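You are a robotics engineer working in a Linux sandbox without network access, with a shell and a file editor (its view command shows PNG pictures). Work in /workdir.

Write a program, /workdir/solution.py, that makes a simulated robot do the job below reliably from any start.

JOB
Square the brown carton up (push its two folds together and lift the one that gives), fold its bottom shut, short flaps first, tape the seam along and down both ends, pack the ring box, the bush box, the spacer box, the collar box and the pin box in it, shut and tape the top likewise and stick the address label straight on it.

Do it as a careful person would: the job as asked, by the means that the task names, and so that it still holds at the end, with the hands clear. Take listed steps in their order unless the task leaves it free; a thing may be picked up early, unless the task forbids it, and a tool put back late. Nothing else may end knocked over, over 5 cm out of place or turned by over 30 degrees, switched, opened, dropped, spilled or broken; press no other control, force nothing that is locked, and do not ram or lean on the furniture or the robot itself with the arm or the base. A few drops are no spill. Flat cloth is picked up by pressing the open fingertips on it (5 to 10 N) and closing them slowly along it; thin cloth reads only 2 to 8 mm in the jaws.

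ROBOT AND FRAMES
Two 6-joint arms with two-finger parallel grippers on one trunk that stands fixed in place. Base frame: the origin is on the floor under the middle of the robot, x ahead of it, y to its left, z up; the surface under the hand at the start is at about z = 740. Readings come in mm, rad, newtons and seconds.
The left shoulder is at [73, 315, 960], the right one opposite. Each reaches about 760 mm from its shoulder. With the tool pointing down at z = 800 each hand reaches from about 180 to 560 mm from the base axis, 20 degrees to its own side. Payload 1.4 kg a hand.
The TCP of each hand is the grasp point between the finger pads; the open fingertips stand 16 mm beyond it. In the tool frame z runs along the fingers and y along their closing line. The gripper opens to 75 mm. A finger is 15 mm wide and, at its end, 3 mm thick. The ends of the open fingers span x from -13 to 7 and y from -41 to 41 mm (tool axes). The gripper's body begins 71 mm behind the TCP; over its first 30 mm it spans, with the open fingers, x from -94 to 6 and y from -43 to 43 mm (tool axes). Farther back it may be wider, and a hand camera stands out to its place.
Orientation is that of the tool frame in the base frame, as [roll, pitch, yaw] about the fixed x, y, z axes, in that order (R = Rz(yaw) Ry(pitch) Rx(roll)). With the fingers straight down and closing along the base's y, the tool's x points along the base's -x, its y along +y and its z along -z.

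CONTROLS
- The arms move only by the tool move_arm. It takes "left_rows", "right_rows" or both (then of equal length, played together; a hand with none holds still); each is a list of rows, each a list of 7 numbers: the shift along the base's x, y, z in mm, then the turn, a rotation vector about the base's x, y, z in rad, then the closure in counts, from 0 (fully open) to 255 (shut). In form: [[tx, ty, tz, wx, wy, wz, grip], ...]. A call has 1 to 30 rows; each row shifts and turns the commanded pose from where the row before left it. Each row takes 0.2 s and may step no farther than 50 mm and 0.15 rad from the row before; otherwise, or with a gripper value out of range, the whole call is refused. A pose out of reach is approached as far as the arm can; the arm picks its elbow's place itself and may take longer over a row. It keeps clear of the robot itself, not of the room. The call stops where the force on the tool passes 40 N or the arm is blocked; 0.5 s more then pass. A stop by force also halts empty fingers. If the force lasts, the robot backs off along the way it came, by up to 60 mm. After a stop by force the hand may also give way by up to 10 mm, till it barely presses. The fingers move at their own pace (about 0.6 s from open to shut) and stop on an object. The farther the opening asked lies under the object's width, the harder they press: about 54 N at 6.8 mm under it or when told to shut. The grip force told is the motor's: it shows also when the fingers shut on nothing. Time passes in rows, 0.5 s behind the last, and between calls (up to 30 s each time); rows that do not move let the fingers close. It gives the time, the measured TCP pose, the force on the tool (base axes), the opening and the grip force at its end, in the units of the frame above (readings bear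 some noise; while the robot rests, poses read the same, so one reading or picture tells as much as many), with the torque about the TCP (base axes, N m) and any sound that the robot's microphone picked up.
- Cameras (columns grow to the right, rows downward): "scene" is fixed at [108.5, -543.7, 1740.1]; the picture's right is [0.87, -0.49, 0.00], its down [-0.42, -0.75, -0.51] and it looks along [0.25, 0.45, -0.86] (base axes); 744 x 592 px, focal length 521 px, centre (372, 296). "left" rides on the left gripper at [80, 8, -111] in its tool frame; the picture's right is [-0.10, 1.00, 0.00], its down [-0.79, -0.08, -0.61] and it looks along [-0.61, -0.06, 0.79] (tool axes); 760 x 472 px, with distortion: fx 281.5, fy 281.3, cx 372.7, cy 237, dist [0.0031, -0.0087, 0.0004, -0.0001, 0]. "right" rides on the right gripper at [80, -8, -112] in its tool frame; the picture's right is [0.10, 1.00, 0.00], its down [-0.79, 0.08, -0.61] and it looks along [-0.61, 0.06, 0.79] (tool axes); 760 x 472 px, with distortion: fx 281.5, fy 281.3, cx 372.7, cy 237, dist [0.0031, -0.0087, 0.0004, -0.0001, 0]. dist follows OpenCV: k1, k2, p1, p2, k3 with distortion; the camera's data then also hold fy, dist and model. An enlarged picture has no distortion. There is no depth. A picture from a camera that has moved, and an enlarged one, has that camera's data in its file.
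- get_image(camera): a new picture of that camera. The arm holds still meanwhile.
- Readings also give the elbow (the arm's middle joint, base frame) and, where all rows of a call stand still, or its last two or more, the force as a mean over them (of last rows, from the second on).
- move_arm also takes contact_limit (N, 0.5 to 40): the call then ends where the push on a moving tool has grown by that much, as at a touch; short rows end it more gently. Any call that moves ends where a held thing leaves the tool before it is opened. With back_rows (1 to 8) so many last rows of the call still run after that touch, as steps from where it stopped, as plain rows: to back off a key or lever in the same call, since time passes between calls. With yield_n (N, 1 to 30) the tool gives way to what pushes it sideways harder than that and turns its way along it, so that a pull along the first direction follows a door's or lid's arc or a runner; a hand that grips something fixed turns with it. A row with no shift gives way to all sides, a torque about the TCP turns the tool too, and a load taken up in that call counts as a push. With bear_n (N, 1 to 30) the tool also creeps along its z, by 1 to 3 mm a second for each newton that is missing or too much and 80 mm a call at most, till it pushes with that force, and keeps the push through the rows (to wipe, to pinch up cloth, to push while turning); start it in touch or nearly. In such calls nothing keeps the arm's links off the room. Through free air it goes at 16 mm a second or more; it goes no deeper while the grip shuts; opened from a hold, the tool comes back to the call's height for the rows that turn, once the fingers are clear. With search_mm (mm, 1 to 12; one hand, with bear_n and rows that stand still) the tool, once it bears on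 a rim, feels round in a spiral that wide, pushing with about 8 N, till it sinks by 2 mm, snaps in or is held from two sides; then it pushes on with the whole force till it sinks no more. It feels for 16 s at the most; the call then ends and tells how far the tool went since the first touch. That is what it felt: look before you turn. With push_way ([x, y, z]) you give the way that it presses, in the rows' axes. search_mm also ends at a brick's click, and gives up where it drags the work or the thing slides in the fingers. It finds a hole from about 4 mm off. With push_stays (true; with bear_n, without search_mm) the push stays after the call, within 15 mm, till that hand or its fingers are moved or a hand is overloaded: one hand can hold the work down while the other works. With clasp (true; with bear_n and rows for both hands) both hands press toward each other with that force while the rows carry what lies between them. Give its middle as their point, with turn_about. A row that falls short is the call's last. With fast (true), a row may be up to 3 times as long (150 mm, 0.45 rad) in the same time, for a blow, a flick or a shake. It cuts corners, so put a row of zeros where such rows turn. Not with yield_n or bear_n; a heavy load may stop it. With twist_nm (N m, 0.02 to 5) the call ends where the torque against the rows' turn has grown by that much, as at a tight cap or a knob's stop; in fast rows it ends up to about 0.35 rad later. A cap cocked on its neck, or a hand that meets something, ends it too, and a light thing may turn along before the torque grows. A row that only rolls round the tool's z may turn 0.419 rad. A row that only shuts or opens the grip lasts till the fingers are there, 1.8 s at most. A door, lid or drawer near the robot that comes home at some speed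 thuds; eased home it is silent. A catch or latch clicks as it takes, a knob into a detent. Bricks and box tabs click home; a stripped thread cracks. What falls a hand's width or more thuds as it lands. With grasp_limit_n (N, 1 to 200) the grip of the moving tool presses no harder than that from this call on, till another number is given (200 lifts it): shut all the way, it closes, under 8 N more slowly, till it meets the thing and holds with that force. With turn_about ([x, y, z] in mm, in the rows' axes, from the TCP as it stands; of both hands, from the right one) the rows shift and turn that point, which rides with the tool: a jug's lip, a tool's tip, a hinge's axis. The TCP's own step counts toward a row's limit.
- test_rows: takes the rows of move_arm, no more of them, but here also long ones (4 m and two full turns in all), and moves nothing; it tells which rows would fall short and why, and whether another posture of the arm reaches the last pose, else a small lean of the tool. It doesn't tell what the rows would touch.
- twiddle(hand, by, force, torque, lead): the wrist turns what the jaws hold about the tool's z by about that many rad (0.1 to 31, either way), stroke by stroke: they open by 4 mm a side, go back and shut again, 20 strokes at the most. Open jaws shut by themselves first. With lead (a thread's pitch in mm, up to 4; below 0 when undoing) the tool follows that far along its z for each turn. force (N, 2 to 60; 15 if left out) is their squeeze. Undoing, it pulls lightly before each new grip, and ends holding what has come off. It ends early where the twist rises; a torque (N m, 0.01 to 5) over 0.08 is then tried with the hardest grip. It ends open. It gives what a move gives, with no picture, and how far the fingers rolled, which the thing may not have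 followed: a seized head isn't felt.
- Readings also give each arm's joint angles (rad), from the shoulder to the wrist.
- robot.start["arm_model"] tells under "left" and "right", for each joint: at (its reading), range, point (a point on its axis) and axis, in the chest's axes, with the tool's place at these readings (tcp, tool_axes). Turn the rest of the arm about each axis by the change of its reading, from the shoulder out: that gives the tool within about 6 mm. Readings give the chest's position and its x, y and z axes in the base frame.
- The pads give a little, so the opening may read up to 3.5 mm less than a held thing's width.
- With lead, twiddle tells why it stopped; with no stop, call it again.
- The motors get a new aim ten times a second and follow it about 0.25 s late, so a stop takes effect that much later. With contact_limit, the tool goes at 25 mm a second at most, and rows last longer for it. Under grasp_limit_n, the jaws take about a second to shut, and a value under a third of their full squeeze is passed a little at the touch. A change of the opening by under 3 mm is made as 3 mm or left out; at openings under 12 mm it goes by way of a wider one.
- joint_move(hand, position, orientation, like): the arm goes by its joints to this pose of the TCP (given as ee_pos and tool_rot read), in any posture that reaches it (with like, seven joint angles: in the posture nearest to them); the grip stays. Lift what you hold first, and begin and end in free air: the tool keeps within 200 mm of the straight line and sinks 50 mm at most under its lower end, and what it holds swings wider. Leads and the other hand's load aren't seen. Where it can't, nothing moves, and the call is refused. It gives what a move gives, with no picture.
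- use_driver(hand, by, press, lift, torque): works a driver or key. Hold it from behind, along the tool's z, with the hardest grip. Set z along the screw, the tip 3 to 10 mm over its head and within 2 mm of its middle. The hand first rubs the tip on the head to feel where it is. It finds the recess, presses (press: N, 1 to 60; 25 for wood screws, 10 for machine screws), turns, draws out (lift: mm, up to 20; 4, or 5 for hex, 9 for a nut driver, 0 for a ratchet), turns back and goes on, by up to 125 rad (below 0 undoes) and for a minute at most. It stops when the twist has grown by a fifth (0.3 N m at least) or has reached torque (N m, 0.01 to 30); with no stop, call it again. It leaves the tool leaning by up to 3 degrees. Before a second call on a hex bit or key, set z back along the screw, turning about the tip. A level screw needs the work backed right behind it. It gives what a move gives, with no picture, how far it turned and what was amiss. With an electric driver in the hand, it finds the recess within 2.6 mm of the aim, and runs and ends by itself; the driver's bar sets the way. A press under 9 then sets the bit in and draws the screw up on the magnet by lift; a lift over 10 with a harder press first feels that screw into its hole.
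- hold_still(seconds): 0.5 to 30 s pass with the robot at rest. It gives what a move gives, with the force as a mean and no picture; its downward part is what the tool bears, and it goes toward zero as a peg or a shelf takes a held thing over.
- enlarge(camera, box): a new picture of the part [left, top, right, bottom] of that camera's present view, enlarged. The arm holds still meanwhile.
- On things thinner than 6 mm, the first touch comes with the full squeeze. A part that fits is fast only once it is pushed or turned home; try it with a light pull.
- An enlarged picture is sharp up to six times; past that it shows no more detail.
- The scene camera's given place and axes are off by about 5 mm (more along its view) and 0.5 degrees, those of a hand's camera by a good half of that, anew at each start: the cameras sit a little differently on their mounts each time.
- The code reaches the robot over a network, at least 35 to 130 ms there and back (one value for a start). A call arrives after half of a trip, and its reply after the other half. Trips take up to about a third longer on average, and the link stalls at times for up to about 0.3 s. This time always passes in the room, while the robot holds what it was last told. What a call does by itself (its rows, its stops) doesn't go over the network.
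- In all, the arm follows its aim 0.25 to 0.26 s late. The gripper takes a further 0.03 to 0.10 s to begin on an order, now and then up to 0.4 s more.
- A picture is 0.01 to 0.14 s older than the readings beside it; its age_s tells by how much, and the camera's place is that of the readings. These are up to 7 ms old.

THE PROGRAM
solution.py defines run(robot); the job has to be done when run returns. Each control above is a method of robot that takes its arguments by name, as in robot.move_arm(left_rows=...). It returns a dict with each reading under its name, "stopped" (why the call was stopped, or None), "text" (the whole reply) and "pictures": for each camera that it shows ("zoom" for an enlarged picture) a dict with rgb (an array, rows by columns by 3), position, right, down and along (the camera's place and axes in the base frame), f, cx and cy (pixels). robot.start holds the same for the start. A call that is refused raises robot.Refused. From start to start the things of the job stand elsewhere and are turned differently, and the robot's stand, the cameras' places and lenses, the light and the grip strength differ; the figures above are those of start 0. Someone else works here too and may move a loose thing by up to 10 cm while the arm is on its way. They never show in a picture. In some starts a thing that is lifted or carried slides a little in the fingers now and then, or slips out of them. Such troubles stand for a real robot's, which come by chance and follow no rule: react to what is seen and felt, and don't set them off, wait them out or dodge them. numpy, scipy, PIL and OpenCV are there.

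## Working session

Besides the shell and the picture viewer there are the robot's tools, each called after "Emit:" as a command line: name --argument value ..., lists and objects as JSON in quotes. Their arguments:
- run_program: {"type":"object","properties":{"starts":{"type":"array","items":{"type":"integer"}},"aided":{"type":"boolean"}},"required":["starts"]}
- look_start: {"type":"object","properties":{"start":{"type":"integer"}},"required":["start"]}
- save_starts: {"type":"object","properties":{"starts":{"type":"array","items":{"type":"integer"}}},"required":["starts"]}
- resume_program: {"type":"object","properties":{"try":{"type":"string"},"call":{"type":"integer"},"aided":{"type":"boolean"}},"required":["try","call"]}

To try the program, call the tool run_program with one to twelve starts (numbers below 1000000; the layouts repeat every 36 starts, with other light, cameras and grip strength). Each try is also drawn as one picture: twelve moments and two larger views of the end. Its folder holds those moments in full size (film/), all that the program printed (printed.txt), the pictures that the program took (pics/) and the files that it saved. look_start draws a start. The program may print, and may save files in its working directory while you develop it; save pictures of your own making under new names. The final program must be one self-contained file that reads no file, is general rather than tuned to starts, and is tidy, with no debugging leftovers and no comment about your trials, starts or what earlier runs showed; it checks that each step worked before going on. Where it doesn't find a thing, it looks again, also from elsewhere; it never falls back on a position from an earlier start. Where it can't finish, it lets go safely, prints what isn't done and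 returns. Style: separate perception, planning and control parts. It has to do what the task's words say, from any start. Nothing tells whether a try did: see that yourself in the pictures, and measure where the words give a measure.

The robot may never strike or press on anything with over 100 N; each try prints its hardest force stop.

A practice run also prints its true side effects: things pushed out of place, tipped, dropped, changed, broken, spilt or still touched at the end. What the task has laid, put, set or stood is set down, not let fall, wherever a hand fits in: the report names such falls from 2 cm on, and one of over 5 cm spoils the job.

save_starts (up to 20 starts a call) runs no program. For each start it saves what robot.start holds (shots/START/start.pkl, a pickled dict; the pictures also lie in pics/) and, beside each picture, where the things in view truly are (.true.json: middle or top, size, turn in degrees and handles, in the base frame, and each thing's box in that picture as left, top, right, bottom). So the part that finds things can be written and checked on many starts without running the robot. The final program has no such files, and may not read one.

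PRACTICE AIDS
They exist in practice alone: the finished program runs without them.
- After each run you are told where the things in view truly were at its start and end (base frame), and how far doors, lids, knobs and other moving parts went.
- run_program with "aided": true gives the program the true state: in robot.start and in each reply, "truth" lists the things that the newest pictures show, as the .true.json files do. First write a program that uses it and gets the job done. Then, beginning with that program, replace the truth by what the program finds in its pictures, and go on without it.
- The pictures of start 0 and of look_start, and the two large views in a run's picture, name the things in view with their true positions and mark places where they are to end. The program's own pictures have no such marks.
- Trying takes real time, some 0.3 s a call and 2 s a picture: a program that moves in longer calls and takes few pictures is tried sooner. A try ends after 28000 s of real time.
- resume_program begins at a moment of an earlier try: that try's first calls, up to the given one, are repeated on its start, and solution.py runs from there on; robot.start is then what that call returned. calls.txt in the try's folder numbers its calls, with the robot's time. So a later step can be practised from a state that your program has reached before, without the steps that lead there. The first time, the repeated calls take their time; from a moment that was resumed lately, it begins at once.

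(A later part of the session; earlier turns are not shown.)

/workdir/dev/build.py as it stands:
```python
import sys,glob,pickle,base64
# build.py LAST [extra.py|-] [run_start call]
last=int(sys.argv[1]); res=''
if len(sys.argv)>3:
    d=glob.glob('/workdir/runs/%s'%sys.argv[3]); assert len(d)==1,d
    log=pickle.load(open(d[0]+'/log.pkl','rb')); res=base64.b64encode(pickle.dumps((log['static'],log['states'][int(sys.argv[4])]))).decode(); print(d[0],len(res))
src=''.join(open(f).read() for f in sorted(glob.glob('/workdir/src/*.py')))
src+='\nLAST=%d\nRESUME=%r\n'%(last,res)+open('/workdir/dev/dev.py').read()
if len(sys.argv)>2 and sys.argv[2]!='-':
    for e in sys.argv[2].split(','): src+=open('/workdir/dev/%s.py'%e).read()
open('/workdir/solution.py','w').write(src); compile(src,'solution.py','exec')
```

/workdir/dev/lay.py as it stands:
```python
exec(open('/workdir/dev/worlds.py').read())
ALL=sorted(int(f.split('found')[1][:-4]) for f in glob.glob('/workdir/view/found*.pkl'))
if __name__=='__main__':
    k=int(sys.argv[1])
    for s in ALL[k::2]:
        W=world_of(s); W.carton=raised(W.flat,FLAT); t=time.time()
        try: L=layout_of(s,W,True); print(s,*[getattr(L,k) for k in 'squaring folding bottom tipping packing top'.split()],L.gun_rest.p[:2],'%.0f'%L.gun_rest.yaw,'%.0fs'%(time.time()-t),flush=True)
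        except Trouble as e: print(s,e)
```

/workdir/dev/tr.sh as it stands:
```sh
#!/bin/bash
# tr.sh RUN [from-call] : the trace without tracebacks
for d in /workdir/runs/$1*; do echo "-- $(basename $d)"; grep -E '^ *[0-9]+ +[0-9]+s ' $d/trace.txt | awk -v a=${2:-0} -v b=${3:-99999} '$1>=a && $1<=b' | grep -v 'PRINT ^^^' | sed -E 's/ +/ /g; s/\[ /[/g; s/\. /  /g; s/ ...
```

```bash
cd /workdir; export OMP_NUM_THREADS=1; cat dev/mock.py | head -60
```

```text
exec(open('/workdir/dev/lay.py').read().split("if __name__")[0])
# offline: the whole job with perfect arms and stubbed eyes.  mock.py PART SEED [layouts]
from types import SimpleNamespace as NS
import copy
BASE=Run('093_start9').job(62)
class Ref(Exception): pass
def send(s,commands,**o):
    for h,c in commands.items():
        a=s[h]; a.sent=c[-1]; q,m=solve_arm(h,a.aim); a.read=q-a.fault[:6]-a.bend(q); a.opening=FULL_GAP*(1-a.grip/SHUT)
        if m<-0.5: M.log.append('REACH %s %.1f in %s'%(h,m,[f.name for f in traceback.extract_stack()[-7:-2]]))
    M.t+=0.5+0.2*len(c); s.heard+='rip'; return True
Rig.send=send
Rig.call=lambda s,name,**a: {'text':'every row is in reach'}
Rig.home=lambda s,h: setattr(s[h],'homed',True)
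Eyes.look=lambda s,*H: [NS(hand=h,pose=s.rig[h].pose@s.lenses[h].mount) for h in H]
class M: pass
def find_carton(views,guesses,loose,hiders=()):
    c=guesses[0]; return c.moved(c.place+M.d.normal(size=3)*(3,3,1.2)),0.95
Eyes.locate_lying=lambda s: s.locate_carton()
Eyes.check_boxes=lambda s,v: None
def find_box(views,name,*a,**k):
    W=M.W; b=W.boxes[name]
    if name==M.jump and M.d.random()<0.5:
        M.jump=None
        for _ in range(200):
            c=b._replace(pose=b.pose.shifted(rot_z(M.d.uniform(0,360))@vec(M.d.uniform(50,90),0,0)))
            if clearance(c.points(),W.solids(name))>5 and on_table(W.table,c.points()).min()>10: return c
    return b
find_gun=lambda *a: M.W.gun
find_label=lambda *a: M.W.label
still_held=shows_in=lambda *a: True
Eyes.label_left_behind=lambda s: False
find_stuck_label=lambda v,c: label_frame(c)
def taped(s):
    s.world.carton=s.world.carton.bent(**SHUT_FLAPS); V=s.locate_flaps(); p,f,h=tape_places(s.world.carton)[2]; s.watch(p.reshape(-1,3),f,280,[h]); return True
Eyes.taped=taped
Porter.holds=lambda s,g: True
def mock(s,seed):
    W=world_of(s); W.carton=raised(W.flat,FLAT); L=layout_of(s,W); j=Job.__new__(Job); j.__dict__.update(BASE.__dict__,passes=0,strip_laid=False)
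    rig=Rig.__new__(Rig); rig.robot=NS(Refused=Ref); rig.arms=copy.deepcopy(BASE.rig.arms); rig.stopped=None; rig.heard=''
    j.rig,j.world,j.layout,j.in_hand,j.gun_home=rig,W,L,{},W.gun; j.mover=Mover(rig,W); j.eyes,j.porter=Eyes(j.mover),Porter(j.mover); j.eyes.lenses=BASE.eyes.lenses
    M.W,M.log,M.t,M.d=W,[],0,np.random.default_rng(100*s+seed); M.jump=seed and list(BOXES)[M.d.integers(5)]; t=time.process_time(); times=[]
    global print
    pr=print; print=lambda *a,**k: M.log.append(' '.join(map(str,a)))
    try:
        for name,step in j.steps()[1:]+j.closing_steps():
            t0=time.process_time()
            if not j.attempt(name,step): M.log.append('FAILED'); break
            times.append(round(time.process_time()-t0))
    except Exception: M.log.append(traceback.format_exc()[-700:])
    print=pr; print(s,seed,'moves %.0f cpu %.0f'%(M.t,time.process_time()-t),times,M.log,flush=True)
if __name__=='__main__':
    for s in [int(a) for a in sys.argv[3:]] or ALL[int(sys.argv[1])::2]: mock(s,int(sys.argv[2]))
```

```bash
cd /workdir; export OMP_NUM_THREADS=1; (timeout 200 python3 dev/mock.py 0 0 0 2 7 & timeout 200 python3 dev/mock.py 0 0 11 18 25; wait) 2>&1 | cut -c1-300; python3 dev/build.py 14 -
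```

```text
0 0 moves 243 cpu 15 [6, 3, 3] ['71, in tape\n    taper.tape()\n    ~~~~~~~~~~^^\n  File "/workdir/src/60_skills.py", line 414, in tape\n    self.round_corner()\n    ~~~~~~~~~~~~~~~~~^^\n  File "/workdir/src/60_skills.py", line 370, in round_corner\n    self.roll((-WALL, 18, START_LEAN), over, speed
11 0 moves 242 cpu 19 [11, 3, 3] ['71, in tape\n    taper.tape()\n    ~~~~~~~~~~^^\n  File "/workdir/src/60_skills.py", line 414, in tape\n    self.round_corner()\n    ~~~~~~~~~~~~~~~~~^^\n  File "/workdir/src/60_skills.py", line 370, in round_corner\n    self.roll((-WALL, 18, START_LEAN), over, spe
2 0 moves 295 cpu 16 [7, 2, 3] ['71, in tape\n    taper.tape()\n    ~~~~~~~~~~^^\n  File "/workdir/src/60_skills.py", line 414, in tape\n    self.round_corner()\n    ~~~~~~~~~~~~~~~~~^^\n  File "/workdir/src/60_skills.py", line 370, in round_corner\n    self.roll((-WALL, 18, START_LEAN), over, speed
18 0 moves 249 cpu 13 [4, 2, 3] ['71, in tape\n    taper.tape()\n    ~~~~~~~~~~^^\n  File "/workdir/src/60_skills.py", line 414, in tape\n    self.round_corner()\n    ~~~~~~~~~~~~~~~~~^^\n  File "/workdir/src/60_skills.py", line 370, in round_corner\n    self.roll((-WALL, 18, START_LEAN), over, spee
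Traceback (most recent call last):
  File "/workdir/dev/mock.py", line 53, in <module>
    for s in [int(a) for a in sys.argv[3:]] or ALL[int(sys.argv[1])::2]: mock(s,int(sys.argv[2]))
                                                                         ~~~~^^^^^^^^^^^^^^^^^^^^
  File "/workdir/dev/mock.py", line 39, in mock
    W=world_of(s); W.carton=raised(W.flat,FLAT); L=layout_of(s,W); j=Job.__new__(Job); j.__dict__.update(BASE.__dict__,passes=0,strip_laid=False)
  File "<string>", line 3, in world_of
FileNotFoundError: [Errno 2] No such file or directory: '/workdir/view/found25.pkl'
7 0 moves 259 cpu 24 [15, 3, 3] ['71, in tape\n    taper.tape()\n    ~~~~~~~~~~^^\n  File "/workdir/src/60_skills.py", line 414, in tape\n    self.round_corner()\n    ~~~~~~~~~~~~~~~~~^^\n  File "/workdir/src/60_skills.py", line 370, in round_corner\n    self.roll((-WALL, 18, START_LEAN), over, spee
```

```bash
cd /workdir; export OMP_NUM_THREADS=1; sed -i 's/^import copy$/import copy as cp/; s/copy.deepcopy/cp.deepcopy/' dev/mock.py; ls view/found*.pkl | sed 's/[^0-9]//g' | sort -n | tr '\n' ' '; (timeout 200 python3 dev/mock.py 0 0 0 2 7 & timeout 200 python3 dev/mock.py 0 0 11 18 33; wait) 2>&1 | cut -c1-400
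```

```text
0 1 2 3 4 5 6 7 8 9 10 11 12 13 14 16 17 18 19 21 22 23 0 0 moves 777 cpu 38 [6, 3, 4, 5, 4, 1, 2, 1, 1, 2, 2, 6, 2, 1, 0] []
11 0 moves 794 cpu 42 [11, 3, 3, 5, 3, 1, 2, 1, 1, 1, 2, 5, 2, 3, 0] []
2 0 moves 843 cpu 38 [7, 3, 3, 5, 3, 2, 2, 1, 1, 1, 1, 5, 1, 1, 0] []
18 0 moves 807 cpu 36 [4, 3, 3, 5, 3, 1, 2, 1, 1, 1, 1, 5, 2, 3, 0] []
Traceback (most recent call last):
  File "/workdir/dev/mock.py", line 53, in <module>
    for s in [int(a) for a in sys.argv[3:]] or ALL[int(sys.argv[1])::2]: mock(s,int(sys.argv[2]))
                                                                         ~~~~^^^^^^^^^^^^^^^^^^^^
  File "/workdir/dev/mock.py", line 39, in mock
    W=world_of(s); W.carton=raised(W.flat,FLAT); L=layout_of(s,W); j=Job.__new__(Job); j.__dict__.update(BASE.__dict__,passes=0,strip_laid=False)
  File "<string>", line 3, in world_of
FileNotFoundError: [Errno 2] No such file or directory: '/workdir/view/found33.pkl'
7 0 moves 801 cpu 44 [15, 3, 3, 5, 3, 1, 2, 1, 1, 1, 1, 5, 2, 1, 0] []
```

Emit:
run_program --starts '[77,87,92,96,97,100,103,105]' --aided true

```text
start 77: the program ran to its end; ended at 1403 s after 738 calls; force stops 0; side effects: none; picture: runs/097_start77/film.png
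truly, at the start (base frame, mm): brown carton middle [434.0, 129.0, 742.0], turned -97.0 degrees; ring box middle [365.0, 308.0, 760.0], turned 102.0 degrees; brown carton inside top [390.0, 134.0, 828.0], turned -97.0 degrees; bush box middle [391.0, 508.0, 757.0], turned -38.0 degrees; spacer box middle [473.0, 356.0, 755.0], turned -18.0 degrees; collar box middle [362.0, 408.0, 756.0], turned 154.0 degrees; pin box middle [497.0, -487.0, 754.0], turned -107.0 degrees; address label middle [632.0, 374.0, 815.0], turned -91.0 degrees; brown carton back bottom flap middle [321.0, -29.0, 752.0], turned to 0.0 degrees (shut 90.0, open 0.0); brown carton right bottom flap middle [320.0, -64.0, 745.0], turned to -0.0 degrees (shut 90.0, open 0.0); brown carton back wall middle [414.0, -40.0, 752.0], turned to 178.0 degrees (shut 90.0, open 0.0); brown carton front bottom flap middle [341.0, 140.0, 742.0], turned to 0.0 degrees (shut 90.0, open 0.0); brown carton left bottom flap middle [349.0, 174.0, 749.0], turned to 0.0 degrees (shut 90.0, open 0.0); brown carton back top flap middle [507.0, -51.0, 752.0], turned to 0.0 degrees (shut 90.0, open 0.0); brown carton left wall middle [438.0, 164.0, 749.0], turned to 2.0 degrees (shut 90.0, open 0.0); brown carton front top flap middle [527.0, 118.0, 742.0], turned to 0.0 degrees (shut 90.0, open 0.0)
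truly, at the end (base frame, mm): brown carton middle [540.0, -39.0, 792.0], turned -76.0 degrees; address label middle [414.0, -64.0, 845.0], turned -166.0 degrees; delivery note pad middle [530.0, 570.0, 746.0], turned -93.0 degrees; twine spool middle [610.0, -470.0, 785.0], turned -90.0 degrees; label feeder middle [657.0, 373.0, 777.0], turned -91.0 degrees; red tape gun middle [508.0, -257.0, 769.0], turned -2.0 degrees
truly, parts that move: brown carton back bottom flap turns from 90 (shut) to 0 (open) degrees: 0 at the start, 0 to 90.3 on the way, 90 at the end; brown carton right bottom flap turns from 90 (shut) to 0 (open) degrees: -0 at the start, -0 to 168.6 on the way, 89.7 at the end; brown carton back wall turns from 90 (shut) to 0 (open) degrees: 178 at the start, 45 to 178 on the way, 89.9 at the end; brown carton front bottom flap turns from 90 (shut) to 0 (open) degrees: 0 at the start, 0 to 90.3 on the way, 90 at the end; brown carton left bottom flap turns from 90 (shut) to 0 (open) degrees: 0 at the start, 0 to 169.5 on the way, 89.7 at the end; brown carton back top flap turns from 90 (shut) to 0 (open) degrees: 0 at the start, -1.3 to 90.5 on the way, 90.1 at the end; brown carton left wall turns from 90 (shut) to 0 (open) degrees: 2 at the start, 2 to 135 on the way, 90.1 at the end; brown carton front top flap turns from 90 (shut) to 0 (open) degrees: 0 at the start, -0.4 to 90.3 on the way, 90.1 at the end
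All done.

start 87: the program ran to its end; ended at 1511 s after 818 calls; force stops 0; side effects: none; picture: runs/097_start87/film.png
truly, at the start (base frame, mm): brown carton middle [475.0, -15.0, 742.0], turned -90.0 degrees; ring box middle [326.0, 212.0, 760.0], turned 93.0 degrees; brown carton inside top [430.0, -15.0, 828.0], turned -90.0 degrees; bush box middle [494.0, 215.0, 757.0], turned 102.0 degrees; spacer box middle [473.0, 309.0, 755.0], turned -102.0 degrees; collar box middle [392.0, 140.0, 756.0], turned 87.0 degrees; pin box middle [408.0, -617.0, 754.0], turned -138.0 degrees; address label middle [625.0, 230.0, 815.0], turned -90.0 degrees; brown carton back bottom flap middle [381.0, -185.0, 752.0], turned to 0.0 degrees (shut 90.0, open 0.0); brown carton front bottom flap middle [381.0, -15.0, 742.0], turned to 0.0 degrees (shut 90.0, open 0.0); brown carton left bottom flap middle [385.0, 20.0, 749.0], turned to 0.0 degrees (shut 90.0, open 0.0); brown carton back wall middle [475.0, -185.0, 752.0], turned to 178.0 degrees (shut 90.0, open 0.0); brown carton left wall middle [475.0, 20.0, 749.0], turned to 2.0 degrees (shut 90.0, open 0.0); brown carton back top flap middle [569.0, -185.0, 752.0], turned to 0.0 degrees (shut 90.0, open 0.0); delivery note pad middle [530.0, 420.0, 746.0], turned -93.0 degrees; brown carton front top flap middle [569.0, -15.0, 742.0], turned to 0.0 degrees (shut 90.0, open 0.0)
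truly, at the end (base frame, mm): brown carton middle [519.0, -29.0, 792.0], turned -56.0 degrees; address label middle [412.0, -104.0, 845.0], turned -147.0 degrees; red tape gun middle [495.0, -422.0, 769.0], turned 5.0 degrees; twine spool middle [610.0, -620.0, 785.0], turned -90.0 degrees; delivery note pad middle [530.0, 420.0, 746.0], turned -93.0 degrees; brown carton right wall middle [516.0, -178.0, 792.0], turned to 90.3 degrees (shut 90.0, open 0.0); brown carton right top flap middle [492.0, -142.0, 838.0], turned to 92.0 degrees (shut 90.0, open 0.0)
truly, parts that move: brown carton back bottom flap turns from 90 (shut) to 0 (open) degrees: 0 at the start, 0 to 90.4 on the way, 90 at the end; brown carton front bottom flap turns from 90 (shut) to 0 (open) degrees: 0 at the start, 0 to 90.4 on the way, 90 at the end; brown carton left bottom flap turns from 90 (shut) to 0 (open) degrees: 0 at the start, 0 to 170.3 on the way, 89.7 at the end; brown carton back wall turns from 90 (shut) to 0 (open) degrees: 178 at the start, 45 to 178 on the way, 89.7 at the end; brown carton left wall turns from 90 (shut) to 0 (open) degrees: 2 at the start, 2 to 135 on the way, 90.3 at the end; brown carton back top flap turns from 90 (shut) to 0 (open) degrees: 0 at the start, -0.4 to 90.5 on the way, 90.1 at the end; brown carton front top flap turns from 90 (shut) to 0 (open) degrees: 0 at the start, -0.2 to 90.3 on the way, 90.1 at the end; brown carton left top flap turns from 90 (shut) to 0 (open) degrees: 0 at the start, -124.6 to 102.9 on the way, 89.8 at the end
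tape the top: stopped in row 30 (right hand): the arm was blocked; the commanded pose is now the measured one
All done.

start 92: the program ran to its end; ended at 979 s after 529 calls; force stops 1, the hardest at 40 N; side effects: none; picture: runs/097_start92/film.png
truly, at the start (base frame, mm): brown carton middle [475.0, 35.0, 742.0], turned -90.0 degrees; ring box middle [414.0, 338.0, 760.0], turned -42.0 degrees; brown carton inside top [430.0, 35.0, 828.0], turned -90.0 degrees; bush box middle [318.0, 325.0, 757.0], turned 21.0 degrees; spacer box middle [679.0, 63.0, 755.0], turned 90.0 degrees; collar box middle [660.0, 167.0, 756.0], turned 77.0 degrees; pin box middle [439.0, -548.0, 754.0], turned 110.0 degrees; address label middle [625.0, 280.0, 815.0], turned -90.0 degrees; brown carton back bottom flap middle [381.0, -135.0, 752.0], turned to 0.0 degrees (shut 90.0, open 0.0); brown carton front bottom flap middle [381.0, 35.0, 742.0], turned to 0.0 degrees (shut 90.0, open 0.0); brown carton left bottom flap middle [385.0, 70.0, 749.0], turned to 0.0 degrees (shut 90.0, open 0.0); brown carton back wall middle [475.0, -135.0, 752.0], turned to 178.0 degrees (shut 90.0, open 0.0); brown carton left wall middle [475.0, 70.0, 749.0], turned to 2.0 degrees (shut 90.0, open 0.0); brown carton back top flap middle [569.0, -135.0, 752.0], turned to 0.0 degrees (shut 90.0, open 0.0); brown carton front top flap middle [569.0, 35.0, 742.0], turned to 0.0 degrees (shut 90.0, open 0.0); brown carton left top flap middle [565.0, 70.0, 749.0], turned to 0.0 degrees (shut 90.0, open 0.0)
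truly, at the end (base frame, mm): brown carton middle [491.0, 2.0, 792.0], turned -89.0 degrees; ring box middle [371.0, 72.0, 767.0], turned -180.0 degrees; brown carton inside top [404.0, 1.0, 748.0], turned -89.0 degrees; bush box middle [436.0, 68.0, 764.0], turned 0.0 degrees; spacer box middle [681.0, -39.0, 755.0], turned 93.0 degrees; pin box middle [472.0, -497.0, 754.0], turned 119.0 degrees; address label middle [625.0, 280.0, 815.0], turned -90.0 degrees; brown carton back top flap middle [318.0, -1.0, 886.0], turned to 0.7 degrees (shut 90.0, open 0.0); red tape gun middle [375.0, -560.0, 769.0], turned -102.0 degrees; brown carton left top flap middle [402.0, 161.0, 858.0], turned to -64.4 degrees (shut 90.0, open 0.0); brown carton front top flap middle [490.0, 2.0, 886.0], turned to 1.4 degrees (shut 90.0, open 0.0); brown carton left wall middle [403.0, 122.0, 792.0], turned to 89.5 degrees (shut 90.0, open 0.0); twine spool middle [610.0, -570.0, 785.0], turned -90.0 degrees; brown carton back wall middle [318.0, -1.0, 792.0], turned to 90.5 degrees (shut 90.0, open 0.0); brown carton left bottom flap middle [404.0, 79.0, 746.0], turned to 89.9 degrees (shut 90.0, open 0.0); brown carton right top flap middle [406.0, -161.0, 858.0], turned to -64.6 degrees (shut 90.0, open 0.0)
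truly, parts that move: brown carton back bottom flap turns from 90 (shut) to 0 (open) degrees: 0 at the start, 0 to 90.4 on the way, 90.1 at the end; brown carton front bottom flap turns from 90 (shut) to 0 (open) degrees: 0 at the start, 0 to 90.3 on the way, 90.2 at the end; brown carton left bottom flap turns from 90 (shut) to 0 (open) degrees: 0 at the start, 0 to 170.5 on the way, 89.9 at the end; brown carton back wall turns from 90 (shut) to 0 (open) degrees: 178 at the start, 45 to 178 on the way, 90.5 at the end; brown carton left wall turns from 90 (shut) to 0 (open) degrees: 2 at the start, 2 to 135 on the way, 89.5 at the end; brown carton back top flap turns from 90 (shut) to 0 (open) degrees: 0 at the start, -0.2 to 1.6 on the way, 0.7 at the end; brown carton front top flap turns from 90 (shut) to 0 (open) degrees: 0 at the start, -0.6 to 3.1 on the way, 1.4 at the end; brown carton left top flap turns from 90 (shut) to 0 (open) degrees: 0 at the start, -125.2 to 2.7 on the way, -64.4 at the end
make room: stopped in row 11 (left hand): the force on the tool passed its limit at 40 N (the readings are from after the stop); the commanded pose is now the measured one
pack the spacer box: the spacer box cannot be packed from where it lies
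pack the spacer box: the spacer box cannot be packed from where it lies
pack the spacer box: the spacer box cannot be packed from where it lies
pack the spacer box: the spacer box cannot be packed from where it lies
pack the spacer box: the spacer box cannot be packed from where it lies
pack the spacer box: the spacer box cannot be packed from where it lies
FAILED pack the spacer box

start 96: the program ran to its end; ended at 1498 s after 830 calls; force stops 0; side effects: none; picture: runs/097_start96/film.png
truly, at the start (base frame, mm): brown carton middle [369.0, 22.0, 742.0], turned -84.0 degrees; ring box middle [276.0, 281.0, 760.0], turned -68.0 degrees; brown carton inside top [325.0, 17.0, 828.0], turned -84.0 degrees; bush box middle [248.0, 398.0, 757.0], turned 172.0 degrees; spacer box middle [376.0, 190.0, 755.0], turned -84.0 degrees; collar box middle [381.0, 283.0, 756.0], turned -27.0 degrees; pin box middle [447.0, -472.0, 754.0], turned 65.0 degrees; address label middle [530.0, 292.0, 815.0], turned -76.0 degrees; brown carton back bottom flap middle [293.0, -157.0, 752.0], turned to 0.0 degrees (shut 90.0, open 0.0); brown carton front bottom flap middle [276.0, 13.0, 742.0], turned to 0.0 degrees (shut 90.0, open 0.0); brown carton left bottom flap middle [276.0, 48.0, 749.0], turned to 0.0 degrees (shut 90.0, open 0.0); brown carton back wall middle [386.0, -147.0, 752.0], turned to 178.0 degrees (shut 90.0, open 0.0); brown carton right bottom flap middle [300.0, -191.0, 745.0], turned to -0.0 degrees (shut 90.0, open 0.0); brown carton left wall middle [366.0, 57.0, 749.0], turned to 2.0 degrees (shut 90.0, open 0.0); brown carton right wall middle [389.0, -182.0, 745.0], turned to 2.0 degrees (shut 90.0, open 0.0); brown carton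 back top flap middle [479.0, -138.0, 752.0], turned to 0.0 degrees (shut 90.0, open 0.0)
truly, at the end (base frame, mm): brown carton middle [513.0, -29.0, 792.0], turned -53.0 degrees; address label middle [407.0, -108.0, 846.0], turned -144.0 degrees; twine spool middle [510.0, -570.0, 785.0], turned -90.0 degrees; delivery note pad middle [430.0, 470.0, 746.0], turned -93.0 degrees; red tape gun middle [392.0, -326.0, 769.0], turned -8.0 degrees; oiled paper roll middle [740.0, -450.0, 865.0], turned -90.0 degrees; label feeder middle [555.0, 298.0, 777.0], turned -76.0 degrees; brown carton right wall middle [519.0, -181.0, 792.0], turned to 87.7 degrees (shut 90.0, open 0.0); brown carton right top flap middle [492.0, -148.0, 838.0], turned to 91.4 degrees (shut 90.0, open 0.0)
truly, parts that move: brown carton back bottom flap turns from 90 (shut) to 0 (open) degrees: 0 at the start, -1.5 to 90.3 on the way, 90 at the end; brown carton front bottom flap turns from 90 (shut) to 0 (open) degrees: 0 at the start, -1.5 to 90.3 on the way, 90 at the end; brown carton left bottom flap turns from 90 (shut) to 0 (open) degrees: 0 at the start, 0 to 168.7 on the way, 89.7 at the end; brown carton back wall turns from 90 (shut) to 0 (open) degrees: 178 at the start, 45 to 178 on the way, 92.3 at the end; brown carton right bottom flap turns from 90 (shut) to 0 (open) degrees: -0 at the start, -0 to 169.7 on the way, 89.7 at the end; brown carton left wall turns from 90 (shut) to 0 (open) degrees: 2 at the start, 2 to 135 on the way, 87.7 at the end; brown carton right wall turns from 90 (shut) to 0 (open) degrees: 2 at the start, 2 to 135 on the way, 87.7 at the end; brown carton back top flap turns from 90 (shut) to 0 (open) degrees: 0 at the start, -1.4 to 90.3 on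 the way, 90.2 at the end
tape the top: the tape snapped on the way
All done.

start 97: the program ran to its end; ended at 1452 s after 789 calls; force stops 1, the hardest at 40 N; side effects: none; picture: runs/097_start97/film.png
truly, at the start (base frame, mm): brown carton middle [467.0, 153.0, 742.0], turned -65.0 degrees; ring box middle [394.0, 358.0, 760.0], turned -101.0 degrees; brown carton inside top [427.0, 134.0, 828.0], turned -65.0 degrees; bush box middle [416.0, 484.0, 757.0], turned 109.0 degrees; spacer box middle [632.0, 313.0, 755.0], turned 73.0 degrees; collar box middle [557.0, 454.0, 756.0], turned 8.0 degrees; pin box middle [417.0, -380.0, 754.0], turned 168.0 degrees; address label middle [649.0, 424.0, 815.0], turned -92.0 degrees; brown carton front bottom flap middle [382.0, 113.0, 742.0], turned to 0.0 degrees (shut 90.0, open 0.0); brown carton left bottom flap middle [371.0, 146.0, 749.0], turned to 0.0 degrees (shut 90.0, open 0.0); brown carton back bottom flap middle [455.0, -41.0, 752.0], turned to 0.0 degrees (shut 90.0, open 0.0); brown carton right bottom flap middle [473.0, -71.0, 745.0], turned to -0.0 degrees (shut 90.0, open 0.0); brown carton left wall middle [452.0, 185.0, 749.0], turned to 2.0 degrees (shut 90.0, open 0.0); brown carton back wall middle [540.0, -1.0, 752.0], turned to 178.0 degrees (shut 90.0, open 0.0); brown carton right wall middle [555.0, -32.0, 745.0], turned to 2.0 degrees (shut 90.0, open 0.0); brown carton left top flap middle [533.0, 223.0, 749.0], turned to 0.0 degrees (shut 90.0, open 0.0)
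truly, at the end (base frame, mm): brown carton middle [541.0, -44.0, 792.0], turned -69.0 degrees; address label middle [420.0, -89.0, 845.0], turned -159.0 degrees; delivery note pad middle [580.0, 570.0, 746.0], turned -93.0 degrees; twine spool middle [660.0, -470.0, 785.0], turned -90.0 degrees; label feeder middle [675.0, 424.0, 777.0], turned -92.0 degrees
truly, parts that move: brown carton front bottom flap turns from 90 (shut) to 0 (open) degrees: 0 at the start, 0 to 90.4 on the way, 90 at the end; brown carton left bottom flap turns from 90 (shut) to 0 (open) degrees: 0 at the start, -0.1 to 170 on the way, 89.7 at the end; brown carton back bottom flap turns from 90 (shut) to 0 (open) degrees: 0 at the start, 0 to 90.4 on the way, 90 at the end; brown carton right bottom flap turns from 90 (shut) to 0 (open) degrees: -0 at the start, -0 to 170.1 on the way, 89.7 at the end; brown carton left wall turns from 90 (shut) to 0 (open) degrees: 2 at the start, 2 to 135 on the way, 90.1 at the end; brown carton back wall turns from 90 (shut) to 0 (open) degrees: 178 at the start, 45 to 178 on the way, 89.9 at the end; brown carton right wall turns from 90 (shut) to 0 (open) degrees: 2 at the start, 2 to 135 on the way, 90.1 at the end; brown carton left top flap turns from 90 (shut) to 0 (open) degrees: 0 at the start, -125.6 to 102.7 on the way, 89.8 at the end
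square the carton up: stopped in row 6 (right hand): the force on the tool passed its limit at 40 N (the readings are from after the stop); the commanded pose is now the measured one
pack the pin box: stopped in row 5 (right hand): the held thing left the tool; the commanded pose is now the measured one
All done.

start 100: the program ran to its end; ended at 1716 s after 916 calls; force stops 0; side effects: none; picture: runs/097_start100/film.png
truly, at the start (base frame, mm): brown carton middle [425.0, 85.0, 742.0], turned -90.0 degrees; ring box middle [310.0, 284.0, 760.0], turned 124.0 degrees; brown carton inside top [380.0, 85.0, 828.0], turned -90.0 degrees; bush box middle [301.0, 379.0, 757.0], turned -83.0 degrees; spacer box middle [485.0, 263.0, 755.0], turned 129.0 degrees; collar box middle [477.0, 414.0, 756.0], turned 0.0 degrees; pin box middle [359.0, -494.0, 754.0], turned -22.0 degrees; address label middle [575.0, 330.0, 815.0], turned -90.0 degrees; brown carton back bottom flap middle [331.0, -85.0, 752.0], turned to 0.0 degrees (shut 90.0, open 0.0); brown carton right bottom flap middle [335.0, -120.0, 745.0], turned to -0.0 degrees (shut 90.0, open 0.0); brown carton front bottom flap middle [331.0, 85.0, 742.0], turned to 0.0 degrees (shut 90.0, open 0.0); brown carton back wall middle [425.0, -85.0, 752.0], turned to 178.0 degrees (shut 90.0, open 0.0); brown carton left bottom flap middle [335.0, 120.0, 749.0], turned to 0.0 degrees (shut 90.0, open 0.0); brown carton right wall middle [425.0, -120.0, 745.0], turned to 2.0 degrees (shut 90.0, open 0.0); brown carton left wall middle [425.0, 120.0, 749.0], turned to 2.0 degrees (shut 90.0, open 0.0); brown carton back top flap middle [519.0, -85.0, 752.0], turned to 0.0 degrees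 (shut 90.0, open 0.0)
truly, at the end (base frame, mm): address label middle [577.0, 331.0, 815.0], turned -91.0 degrees; brown carton left top flap middle [398.0, -21.0, 839.0], turned to 90.0 degrees (shut 90.0, open 0.0); brown carton left wall middle [371.0, 13.0, 792.0], turned to 87.8 degrees (shut 90.0, open 0.0); brown carton front top flap middle [475.0, -59.0, 843.0], turned to 90.3 degrees (shut 90.0, open 0.0); brown carton back top flap middle [408.0, -114.0, 843.0], turned to 90.3 degrees (shut 90.0, open 0.0); brown carton back wall middle [372.0, -139.0, 792.0], turned to 92.2 degrees (shut 90.0, open 0.0); brown carton right top flap middle [485.0, -152.0, 838.0], turned to 91.0 degrees (shut 90.0, open 0.0); brown carton right wall middle [511.0, -186.0, 792.0], turned to 87.8 degrees (shut 90.0, open 0.0); label feeder middle [603.0, 331.0, 777.0], turned -91.0 degrees; leaflet middle [774.0, 0.0, 873.0], turned -90.0 degrees
truly, parts that move: brown carton back bottom flap turns from 90 (shut) to 0 (open) degrees: 0 at the start, 0 to 90.4 on the way, 90 at the end; brown carton right bottom flap turns from 90 (shut) to 0 (open) degrees: -0 at the start, -0 to 169 on the way, 89.7 at the end; brown carton front bottom flap turns from 90 (shut) to 0 (open) degrees: 0 at the start, 0 to 90.4 on the way, 90 at the end; brown carton back wall turns from 90 (shut) to 0 (open) degrees: 178 at the start, 45 to 178 on the way, 92.2 at the end; brown carton left bottom flap turns from 90 (shut) to 0 (open) degrees: 0 at the start, 0 to 170 on the way, 89.7 at the end; brown carton right wall turns from 90 (shut) to 0 (open) degrees: 2 at the start, 2 to 135 on the way, 87.8 at the end; brown carton left wall turns from 90 (shut) to 0 (open) degrees: 2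 at the start, 2 to 135 on the way, 87.8 at the end; brown carton back top flap turns from 90 (shut) to 0 (open) degrees: 0 at the start, -0.2 to 90.3 on the way, 90.3 at the end
tape the top: the tape gun has shifted in the fingers
tape the top: the tape snapped on the way
stick the label on: the label stayed on its feeder
stick the label on: the label stayed on its feeder
stick the label on: the label stayed on its feeder
stick the label on: the label stayed on its feeder
stick the label on: the label stayed on its feeder
.py", line 3362, in g
    r=f(s,*a,**k)
  File "solution.py", line 2098, in move
    return self.send(self.commands(*arguments, **routes))
           ~~~~~~~~~^^^^^^^^^^^^^^^^^^^^^^^^^^^^^^^^^^^^^
  File "solution.py", line 3471, in send
    if not D.film: return _send(s,commands,**o)
                          ~~~~~^^^^^^^^^^^^^^^^
  File "solution.py", line 2081, in send
    self.call('move_arm', **{name: part[first:first + CALL_ROWS] for name, part in rows.items()}, **options)
    ~~~~~~~~~^^^^^^^^^^^^^^^^^^^^^^^^^^^^^^^^^^^^^^^^^^^^^^^^^^^^^^^^^^^^^^^^^^^^^^^^^^^^^^^^^^^^^^^^^^^^^^^
  File "solution.py", line 3363, in g
    if after: after(s,r,*a,**k)
              ~~~~~^^^^^^^^^^^^
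  File "solution.py", line 3377, in called
    if D.t-D.t0>CAP or D.troubles>MAXT: raise RuntimeError('dev cap')
                                        ^^^^^^^^^^^^^^^^^^^^^^^^^^^^^
RuntimeError: dev cap

start 103: the program ran to its end; ended at 831 s after 454 calls; force stops 0; side effects: none; picture: runs/097_start103/film.png
truly, at the start (base frame, mm): brown carton middle [480.0, 73.0, 742.0], turned -78.0 degrees; ring box middle [400.0, 257.0, 760.0], turned 168.0 degrees; brown carton inside top [437.0, 64.0, 828.0], turned -78.0 degrees; bush box middle [464.0, 416.0, 757.0], turned 96.0 degrees; spacer box middle [714.0, 169.0, 755.0], turned 31.0 degrees; collar box middle [535.0, 298.0, 756.0], turned -168.0 degrees; pin box middle [448.0, -505.0, 754.0], turned -118.0 degrees; address label middle [654.0, 318.0, 815.0], turned -108.0 degrees; brown carton front bottom flap middle [389.0, 54.0, 742.0], turned to 0.0 degrees (shut 90.0, open 0.0); brown carton back bottom flap middle [424.0, -112.0, 752.0], turned to 0.0 degrees (shut 90.0, open 0.0); brown carton left bottom flap middle [385.0, 89.0, 749.0], turned to 0.0 degrees (shut 90.0, open 0.0); brown carton right bottom flap middle [435.0, -146.0, 745.0], turned to -0.0 degrees (shut 90.0, open 0.0); brown carton left wall middle [473.0, 108.0, 749.0], turned to 2.0 degrees (shut 90.0, open 0.0); brown carton back wall middle [515.0, -93.0, 752.0], turned to 178.0 degrees (shut 90.0, open 0.0); brown carton right wall middle [523.0, -127.0, 745.0], turned to 2.0 degrees (shut 90.0, open 0.0); brown carton front top flap middle [572.0, 93.0, 742.0], turned to 0.0 degrees (shut 90.0, open 0.0)
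truly, at the end (base frame, mm): brown carton middle [522.0, -22.0, 792.0], turned -89.0 degrees; ring box middle [401.0, 51.0, 767.0], turned 1.0 degrees; brown carton inside top [435.0, -23.0, 748.0], turned -89.0 degrees; bush box middle [465.0, 49.0, 764.0], turned 1.0 degrees; spacer box middle [714.0, 169.0, 755.0], turned 31.0 degrees; collar box middle [356.0, 456.0, 756.0], turned 180.0 degrees; pin box middle [496.0, -465.0, 754.0], turned -90.0 degrees; address label middle [654.0, 318.0, 815.0], turned -108.0 degrees; brown carton back top flap middle [349.0, -19.0, 886.0], turned to 0.7 degrees (shut 90.0, open 0.0); red tape gun middle [408.0, -514.0, 769.0], turned -91.0 degrees; brown carton left top flap middle [433.0, 141.0, 856.0], turned to -67.0 degrees (shut 90.0, open 0.0); brown carton front top flap middle [521.0, -22.0, 886.0], turned to 1.0 degrees (shut 90.0, open 0.0); brown carton left wall middle [433.0, 101.0, 792.0], turned to 91.8 degrees (shut 90.0, open 0.0); brown carton back wall middle [348.0, -19.0, 792.0], turned to 88.2 degrees (shut 90.0, open 0.0); twine spool middle [660.0, -520.0, 785.0], turned -90.0 degrees; brown carton left bottom flap middle [432.0, 58.0, 745.0], turned to 89.8 degrees (shut 90.0, open 0.0)
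truly, parts that move: brown carton front bottom flap turns from 90 (shut) to 0 (open) degrees: 0 at the start, 0 to 90.3 on the way, 90.1 at the end; brown carton back bottom flap turns from 90 (shut) to 0 (open) degrees: 0 at the start, 0 to 90.3 on the way, 90.1 at the end; brown carton left bottom flap turns from 90 (shut) to 0 (open) degrees: 0 at the start, 0 to 169.7 on the way, 89.8 at the end; brown carton right bottom flap turns from 90 (shut) to 0 (open) degrees: -0 at the start, -0 to 169.8 on the way, 89.9 at the end; brown carton left wall turns from 90 (shut) to 0 (open) degrees: 2 at the start, 2 to 135 on the way, 91.8 at the end; brown carton back wall turns from 90 (shut) to 0 (open) degrees: 178 at the start, 45 to 178 on the way, 88.2 at the end; brown carton right wall turns from 90 (shut) to 0 (open) degrees: 2 at the start, 2 to 135 on the way, 91.8 at the end; brown carton front top flap turns from 90 (shut) to 0 (open) degrees: 0 at the start, -0.3 to 3.4 on the way, 1 at the end
make room: stopped in row 4 (left hand): the held thing left the tool; the commanded pose is now the measured one
pack the spacer box: the spacer box cannot be packed from where it lies
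pack the spacer box: the spacer box cannot be packed from where it lies
pack the spacer box: the spacer box cannot be packed from where it lies
pack the spacer box: the spacer box cannot be packed from where it lies
pack the spacer box: the spacer box cannot be packed from where it lies
pack the spacer box: the spacer box cannot be packed from where it lies
FAILED pack the spacer box

start 105: the program ran to its end; ended at 1398 s after 799 calls; force stops 0; side effects: order carton front bottom is still touched; order gun is still touched; picture: runs/097_start105/film.png
truly, at the start (base frame, mm): brown carton middle [520.0, 125.0, 742.0], turned -74.0 degrees; ring box middle [510.0, 339.0, 760.0], turned -72.0 degrees; brown carton inside top [477.0, 113.0, 828.0], turned -74.0 degrees; bush box middle [410.0, 312.0, 757.0], turned 179.0 degrees; spacer box middle [481.0, 554.0, 755.0], turned 120.0 degrees; collar box middle [621.0, 436.0, 756.0], turned -43.0 degrees; pin box middle [579.0, -390.0, 754.0], turned 79.0 degrees; address label middle [715.0, 380.0, 815.0], turned -89.0 degrees; brown carton front bottom flap middle [430.0, 99.0, 742.0], turned to 0.0 degrees (shut 90.0, open 0.0); brown carton back bottom flap middle [478.0, -64.0, 752.0], turned to 0.0 degrees (shut 90.0, open 0.0); brown carton left bottom flap middle [424.0, 134.0, 749.0], turned to 0.0 degrees (shut 90.0, open 0.0); brown carton right bottom flap middle [491.0, -97.0, 745.0], turned to -0.0 degrees (shut 90.0, open 0.0); brown carton back wall middle [568.0, -38.0, 752.0], turned to 178.0 degrees (shut 90.0, open 0.0); brown carton left wall middle [510.0, 159.0, 749.0], turned to 2.0 degrees (shut 90.0, open 0.0); brown carton right wall middle [578.0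, -71.0, 745.0], turned to 2.0 degrees (shut 90.0, open 0.0); brown carton left top flap middle [596.0, 184.0, 749.0], turned to 0.0 degrees (shut 90.0, open 0.0)
truly, at the end (base frame, mm): brown carton middle [426.0, -193.0, 876.0], turned -57.0 degrees; ring box middle [419.0, 418.0, 760.0], turned -89.0 degrees; brown carton inside top [499.0, -146.0, 921.0], turned -57.0 degrees; bush box middle [501.0, 420.0, 757.0], turned 91.0 degrees; spacer box middle [481.0, 554.0, 755.0], turned 120.0 degrees; collar box middle [544.0, 480.0, 756.0], turned -42.0 degrees; pin box middle [579.0, -390.0, 754.0], turned 79.0 degrees; address label middle [715.0, 380.0, 815.0], turned -89.0 degrees; brown carton left bottom flap middle [455.0, -77.0, 923.0], turned to 90.2 degrees (shut 90.0, open 0.0); brown carton back bottom flap middle [532.0, -117.0, 927.0], turned to 90.2 degrees (shut 90.0, open 0.0); brown carton front bottom flap middle [462.0, -169.0, 927.0], turned to 90.3 degrees (shut 90.0, open 0.0); red tape gun middle [361.0, 55.0, 1010.0], turned -57.0 degrees; brown carton left wall middle [430.0, -41.0, 876.0], turned to 91.9 degrees (shut 90.0, open 0.0); brown carton back wall middle [568.0, -93.0, 876.0], turned to 88.1 degrees (shut 90.0, open 0.0); brown carton right bottom flap middle [539.0, -210.0, 923.0], turned to 90.5 degrees (shut 90.0, open 0.0); brown carton left top flap middle [431.0, -42.0, 787.0], turned to 0.6 degrees (shut 90.0, open 0.0)
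truly, parts that move: brown carton front bottom flap turns from 90 (shut) to 0 (open) degrees: 0 at the start, -1.5 to 90.3 on the way, 90.3 at the end; brown carton back bottom flap turns from 90 (shut) to 0 (open) degrees: 0 at the start, -1.4 to 90.3 on the way, 90.2 at the end; brown carton left bottom flap turns from 90 (shut) to 0 (open) degrees: 0 at the start, 0 to 169.4 on the way, 90.2 at the end; brown carton right bottom flap turns from 90 (shut) to 0 (open) degrees: -0 at the start, -0 to 170.5 on the way, 90.5 at the end; brown carton back wall turns from 90 (shut) to 0 (open) degrees: 178 at the start, 45 to 178 on the way, 88.1 at the end; brown carton left wall turns from 90 (shut) to 0 (open) degrees: 2 at the start, 2 to 135 on the way, 91.9 at the end; brown carton right wall turns from 90 (shut) to 0 (open) degrees: 2 at the start, 2 to 135 on the way, 91.8 at the end; brown carton left top flap turns from 90 (shut) to 0 (open) degrees: 0 at the start, 0 to 1.9 on the way, 0.6 at the end
tape the bottom: out of reach
tape the bottom: the tape does not take
tape the bottom: the tape does not take
tape the bottom: the tape does not take
tape the bottom: stopped in row 4 (left hand): the arm was blocked (arm near the other arm); the commanded pose is now the measured one
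tape the bottom: stopped in row 3 (left hand): the arm was blocked (hand on something outside); the commanded pose is now the measured one
FAILED tape the bottom
```

```bash
cd /workdir; W=190 dev/tr.sh 097_start92 0 130 | cut -c1-260 | head -50; W=190 dev/tr.sh 097_start103 0 120 | cut -c1-260 | head -40
```

```text
-- 097_start92
 0 0s == 0 look over the table
 62 80s carton [461.8 -48.1 0.6] z 745 up 0.01 shear -87.6 l=-1 r=0 n=0 f=-0 fit 0.92 moved [2.8 1.4 -1.7] err [-13.2 1.9 -1.7] | bb=0 fb=0 lb=0 rb=-0 bt=0 bw=178 lw=2 rw=2 2.1s
 62 80s gauge [-15.2 -3.6 0 ] 0.6414510510719607 3.8313772870779985
 62 80s flat [460.8 36.8 740 ] 0.6 gun [394.2 -395.4 769 ] 5.1491761566472345 label [604.7 281.7 815 ] {'ring box': array([397.6, 338.4]), 'bush box': array([302.8, 324.3]), 'spacer box': ar
 62 80s layout [410 -35 0] [400 0 0] [465 -115 42] [400 0 0] [390 0 0] [440 -85 36] [370 -460 769.] -100.0
 62 80s == 1 make room
 66 114s ring box [397.6 337.1 760 ] 48 err [2.6 -1.9 0 ] -0.8 tilt 0
 66 114s > pick left lean 0 gap 75 [397.6 337.1 760 ]/48 2.5 [397.6 337.1 760 ]
 73 124s gap 53.7
 73 124s > put left lean 0 gap 75 [382 396 760.]/30 14
 85 142s pin box [432.4 -545.6 754 ] 21 err [2.4 1 0 ] 0.0 tilt 0
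 85 142s > pick right lean 12 gap 61 [432.4 -545.6 754 ]/21 2.5 [432.4 -545.6 754 ]
 90 149s gap 39.7
 90 149s > put right lean 12 gap 61 [466 -494 754.]/30 14
 102 165s red tape gun [395.5 -395.8 769 ] 6 err [-1.9 2.4 0 ] 0.5 tilt 0
 102 165s > pick right lean 0 gap 54 [395.5 -395.8 769 ]/6 4.0 [493.4 -370.3 769 ]
 107 174s gap 21.9
 107 174s > put right lean 0 gap 54 [370 -460 769.]/-100
 118 194s spacer box [664.4 -23.6 755 ] 2 err [-6.8 3.3 0 ] 0.2 tilt 0
 122 202s spacer box [669.3 -26.9 755 ] 3 err [-1.8 -0 0 ] 1.1 tilt 0
 122 202s > draw left lean 50 gap 0 [669.3 -26.9 755 ]/3 [604.4 -127.5 755 ]/2
-- 097_start103
 0 0s == 0 look over the table
 62 77s carton [494.8 -9.6 12 ] z 745 up 0.01 shear -87.6 l=-1 r=0 n=-0 f=-1 fit 0.96 moved [3.1 0.6 -1.8] | bb=0 fb=0 lb=0 rb=-0 bt=0 bw=178 lw=2 rw=2 2.0s
 62 77s gauge [-5.2 -2.7 0 ] 0.19110713245121883 3.6672748617788784
 62 77s flat [477.2 73.5 740 ] 12.0 gun [427.3 -387.9 769 ] 11.949868763562929 label [645.8 315.6 815 ] {'ring box': array([396.4, 256.3]), 'bush box': array([459.1, 413.9]), 'spacer box': a
 62 77s layout [470 -60 0] [420 0 0] [465 -115 42] [480 -25 0] [430 -25 0] [460 -85 30] [390 -420 769.] -90.0
 62 77s == 1 make room
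 66 111s ring box [397.1 254.7 760 ] 78 err [3.2 -0.9 0 ] -0.1 tilt 0
 66 111s > pick left lean 0 gap 75 [397.1 254.7 760 ]/78 2.5 [397.1 254.7 760 ]
 74 122s gap 53.7
 74 122s > put left lean 0 gap 75 [382 354 760.]/60 14
 75 124s !! stopped stopped in row 4 (left hand): the held thing left the tool; the commanded pose is now the measured one ('left', array([-0.6, -0.1, -0.6]), array([1 , 2.4, 3.8])) ('right'
 75 124s PRINT make room: stopped in row 4 (left hand): the held thing left the tool; the commanded pose is now the measured one
 75 124s > recover
 76 125s !! stopped stopped (left hand): the held thing left the tool; the commanded pose is now the measured one ('left', array([0.8, -1.2, 0.4]), array([0.1, -0.6, 0 ])) ('right', array([0
 82 131s ring box [380.9 358.4 760 ] 63 err [4.3 -0.1 0 ] 0.4 tilt 0
 86 137s pin box [446.4 -504 754 ] 152 err [1.9 2.3 0 ] 0.3 tilt 0
 86 137s > pick right lean 0 gap 61 [446.4 -504 754 ]/152 2.5 [446.4 -504 754 ]
 91 144s gap 39.7
 91 144s > put right lean 0 gap 61 [494 -466 754.]/180 14
 104 162s red tape gun [428.8 -386.6 769 ] 12 err [-1.9 1.9 0 ] -0.2 tilt 0
 104 162s > pick right lean 0 gap 54 [428.8 -386.6 769 ]/12 4.0 [523.4 -351.1 769 ]
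 110 172s gap 21.9
 110 172s > put right lean 0 gap 54 [390 -420 769.]/-90
```

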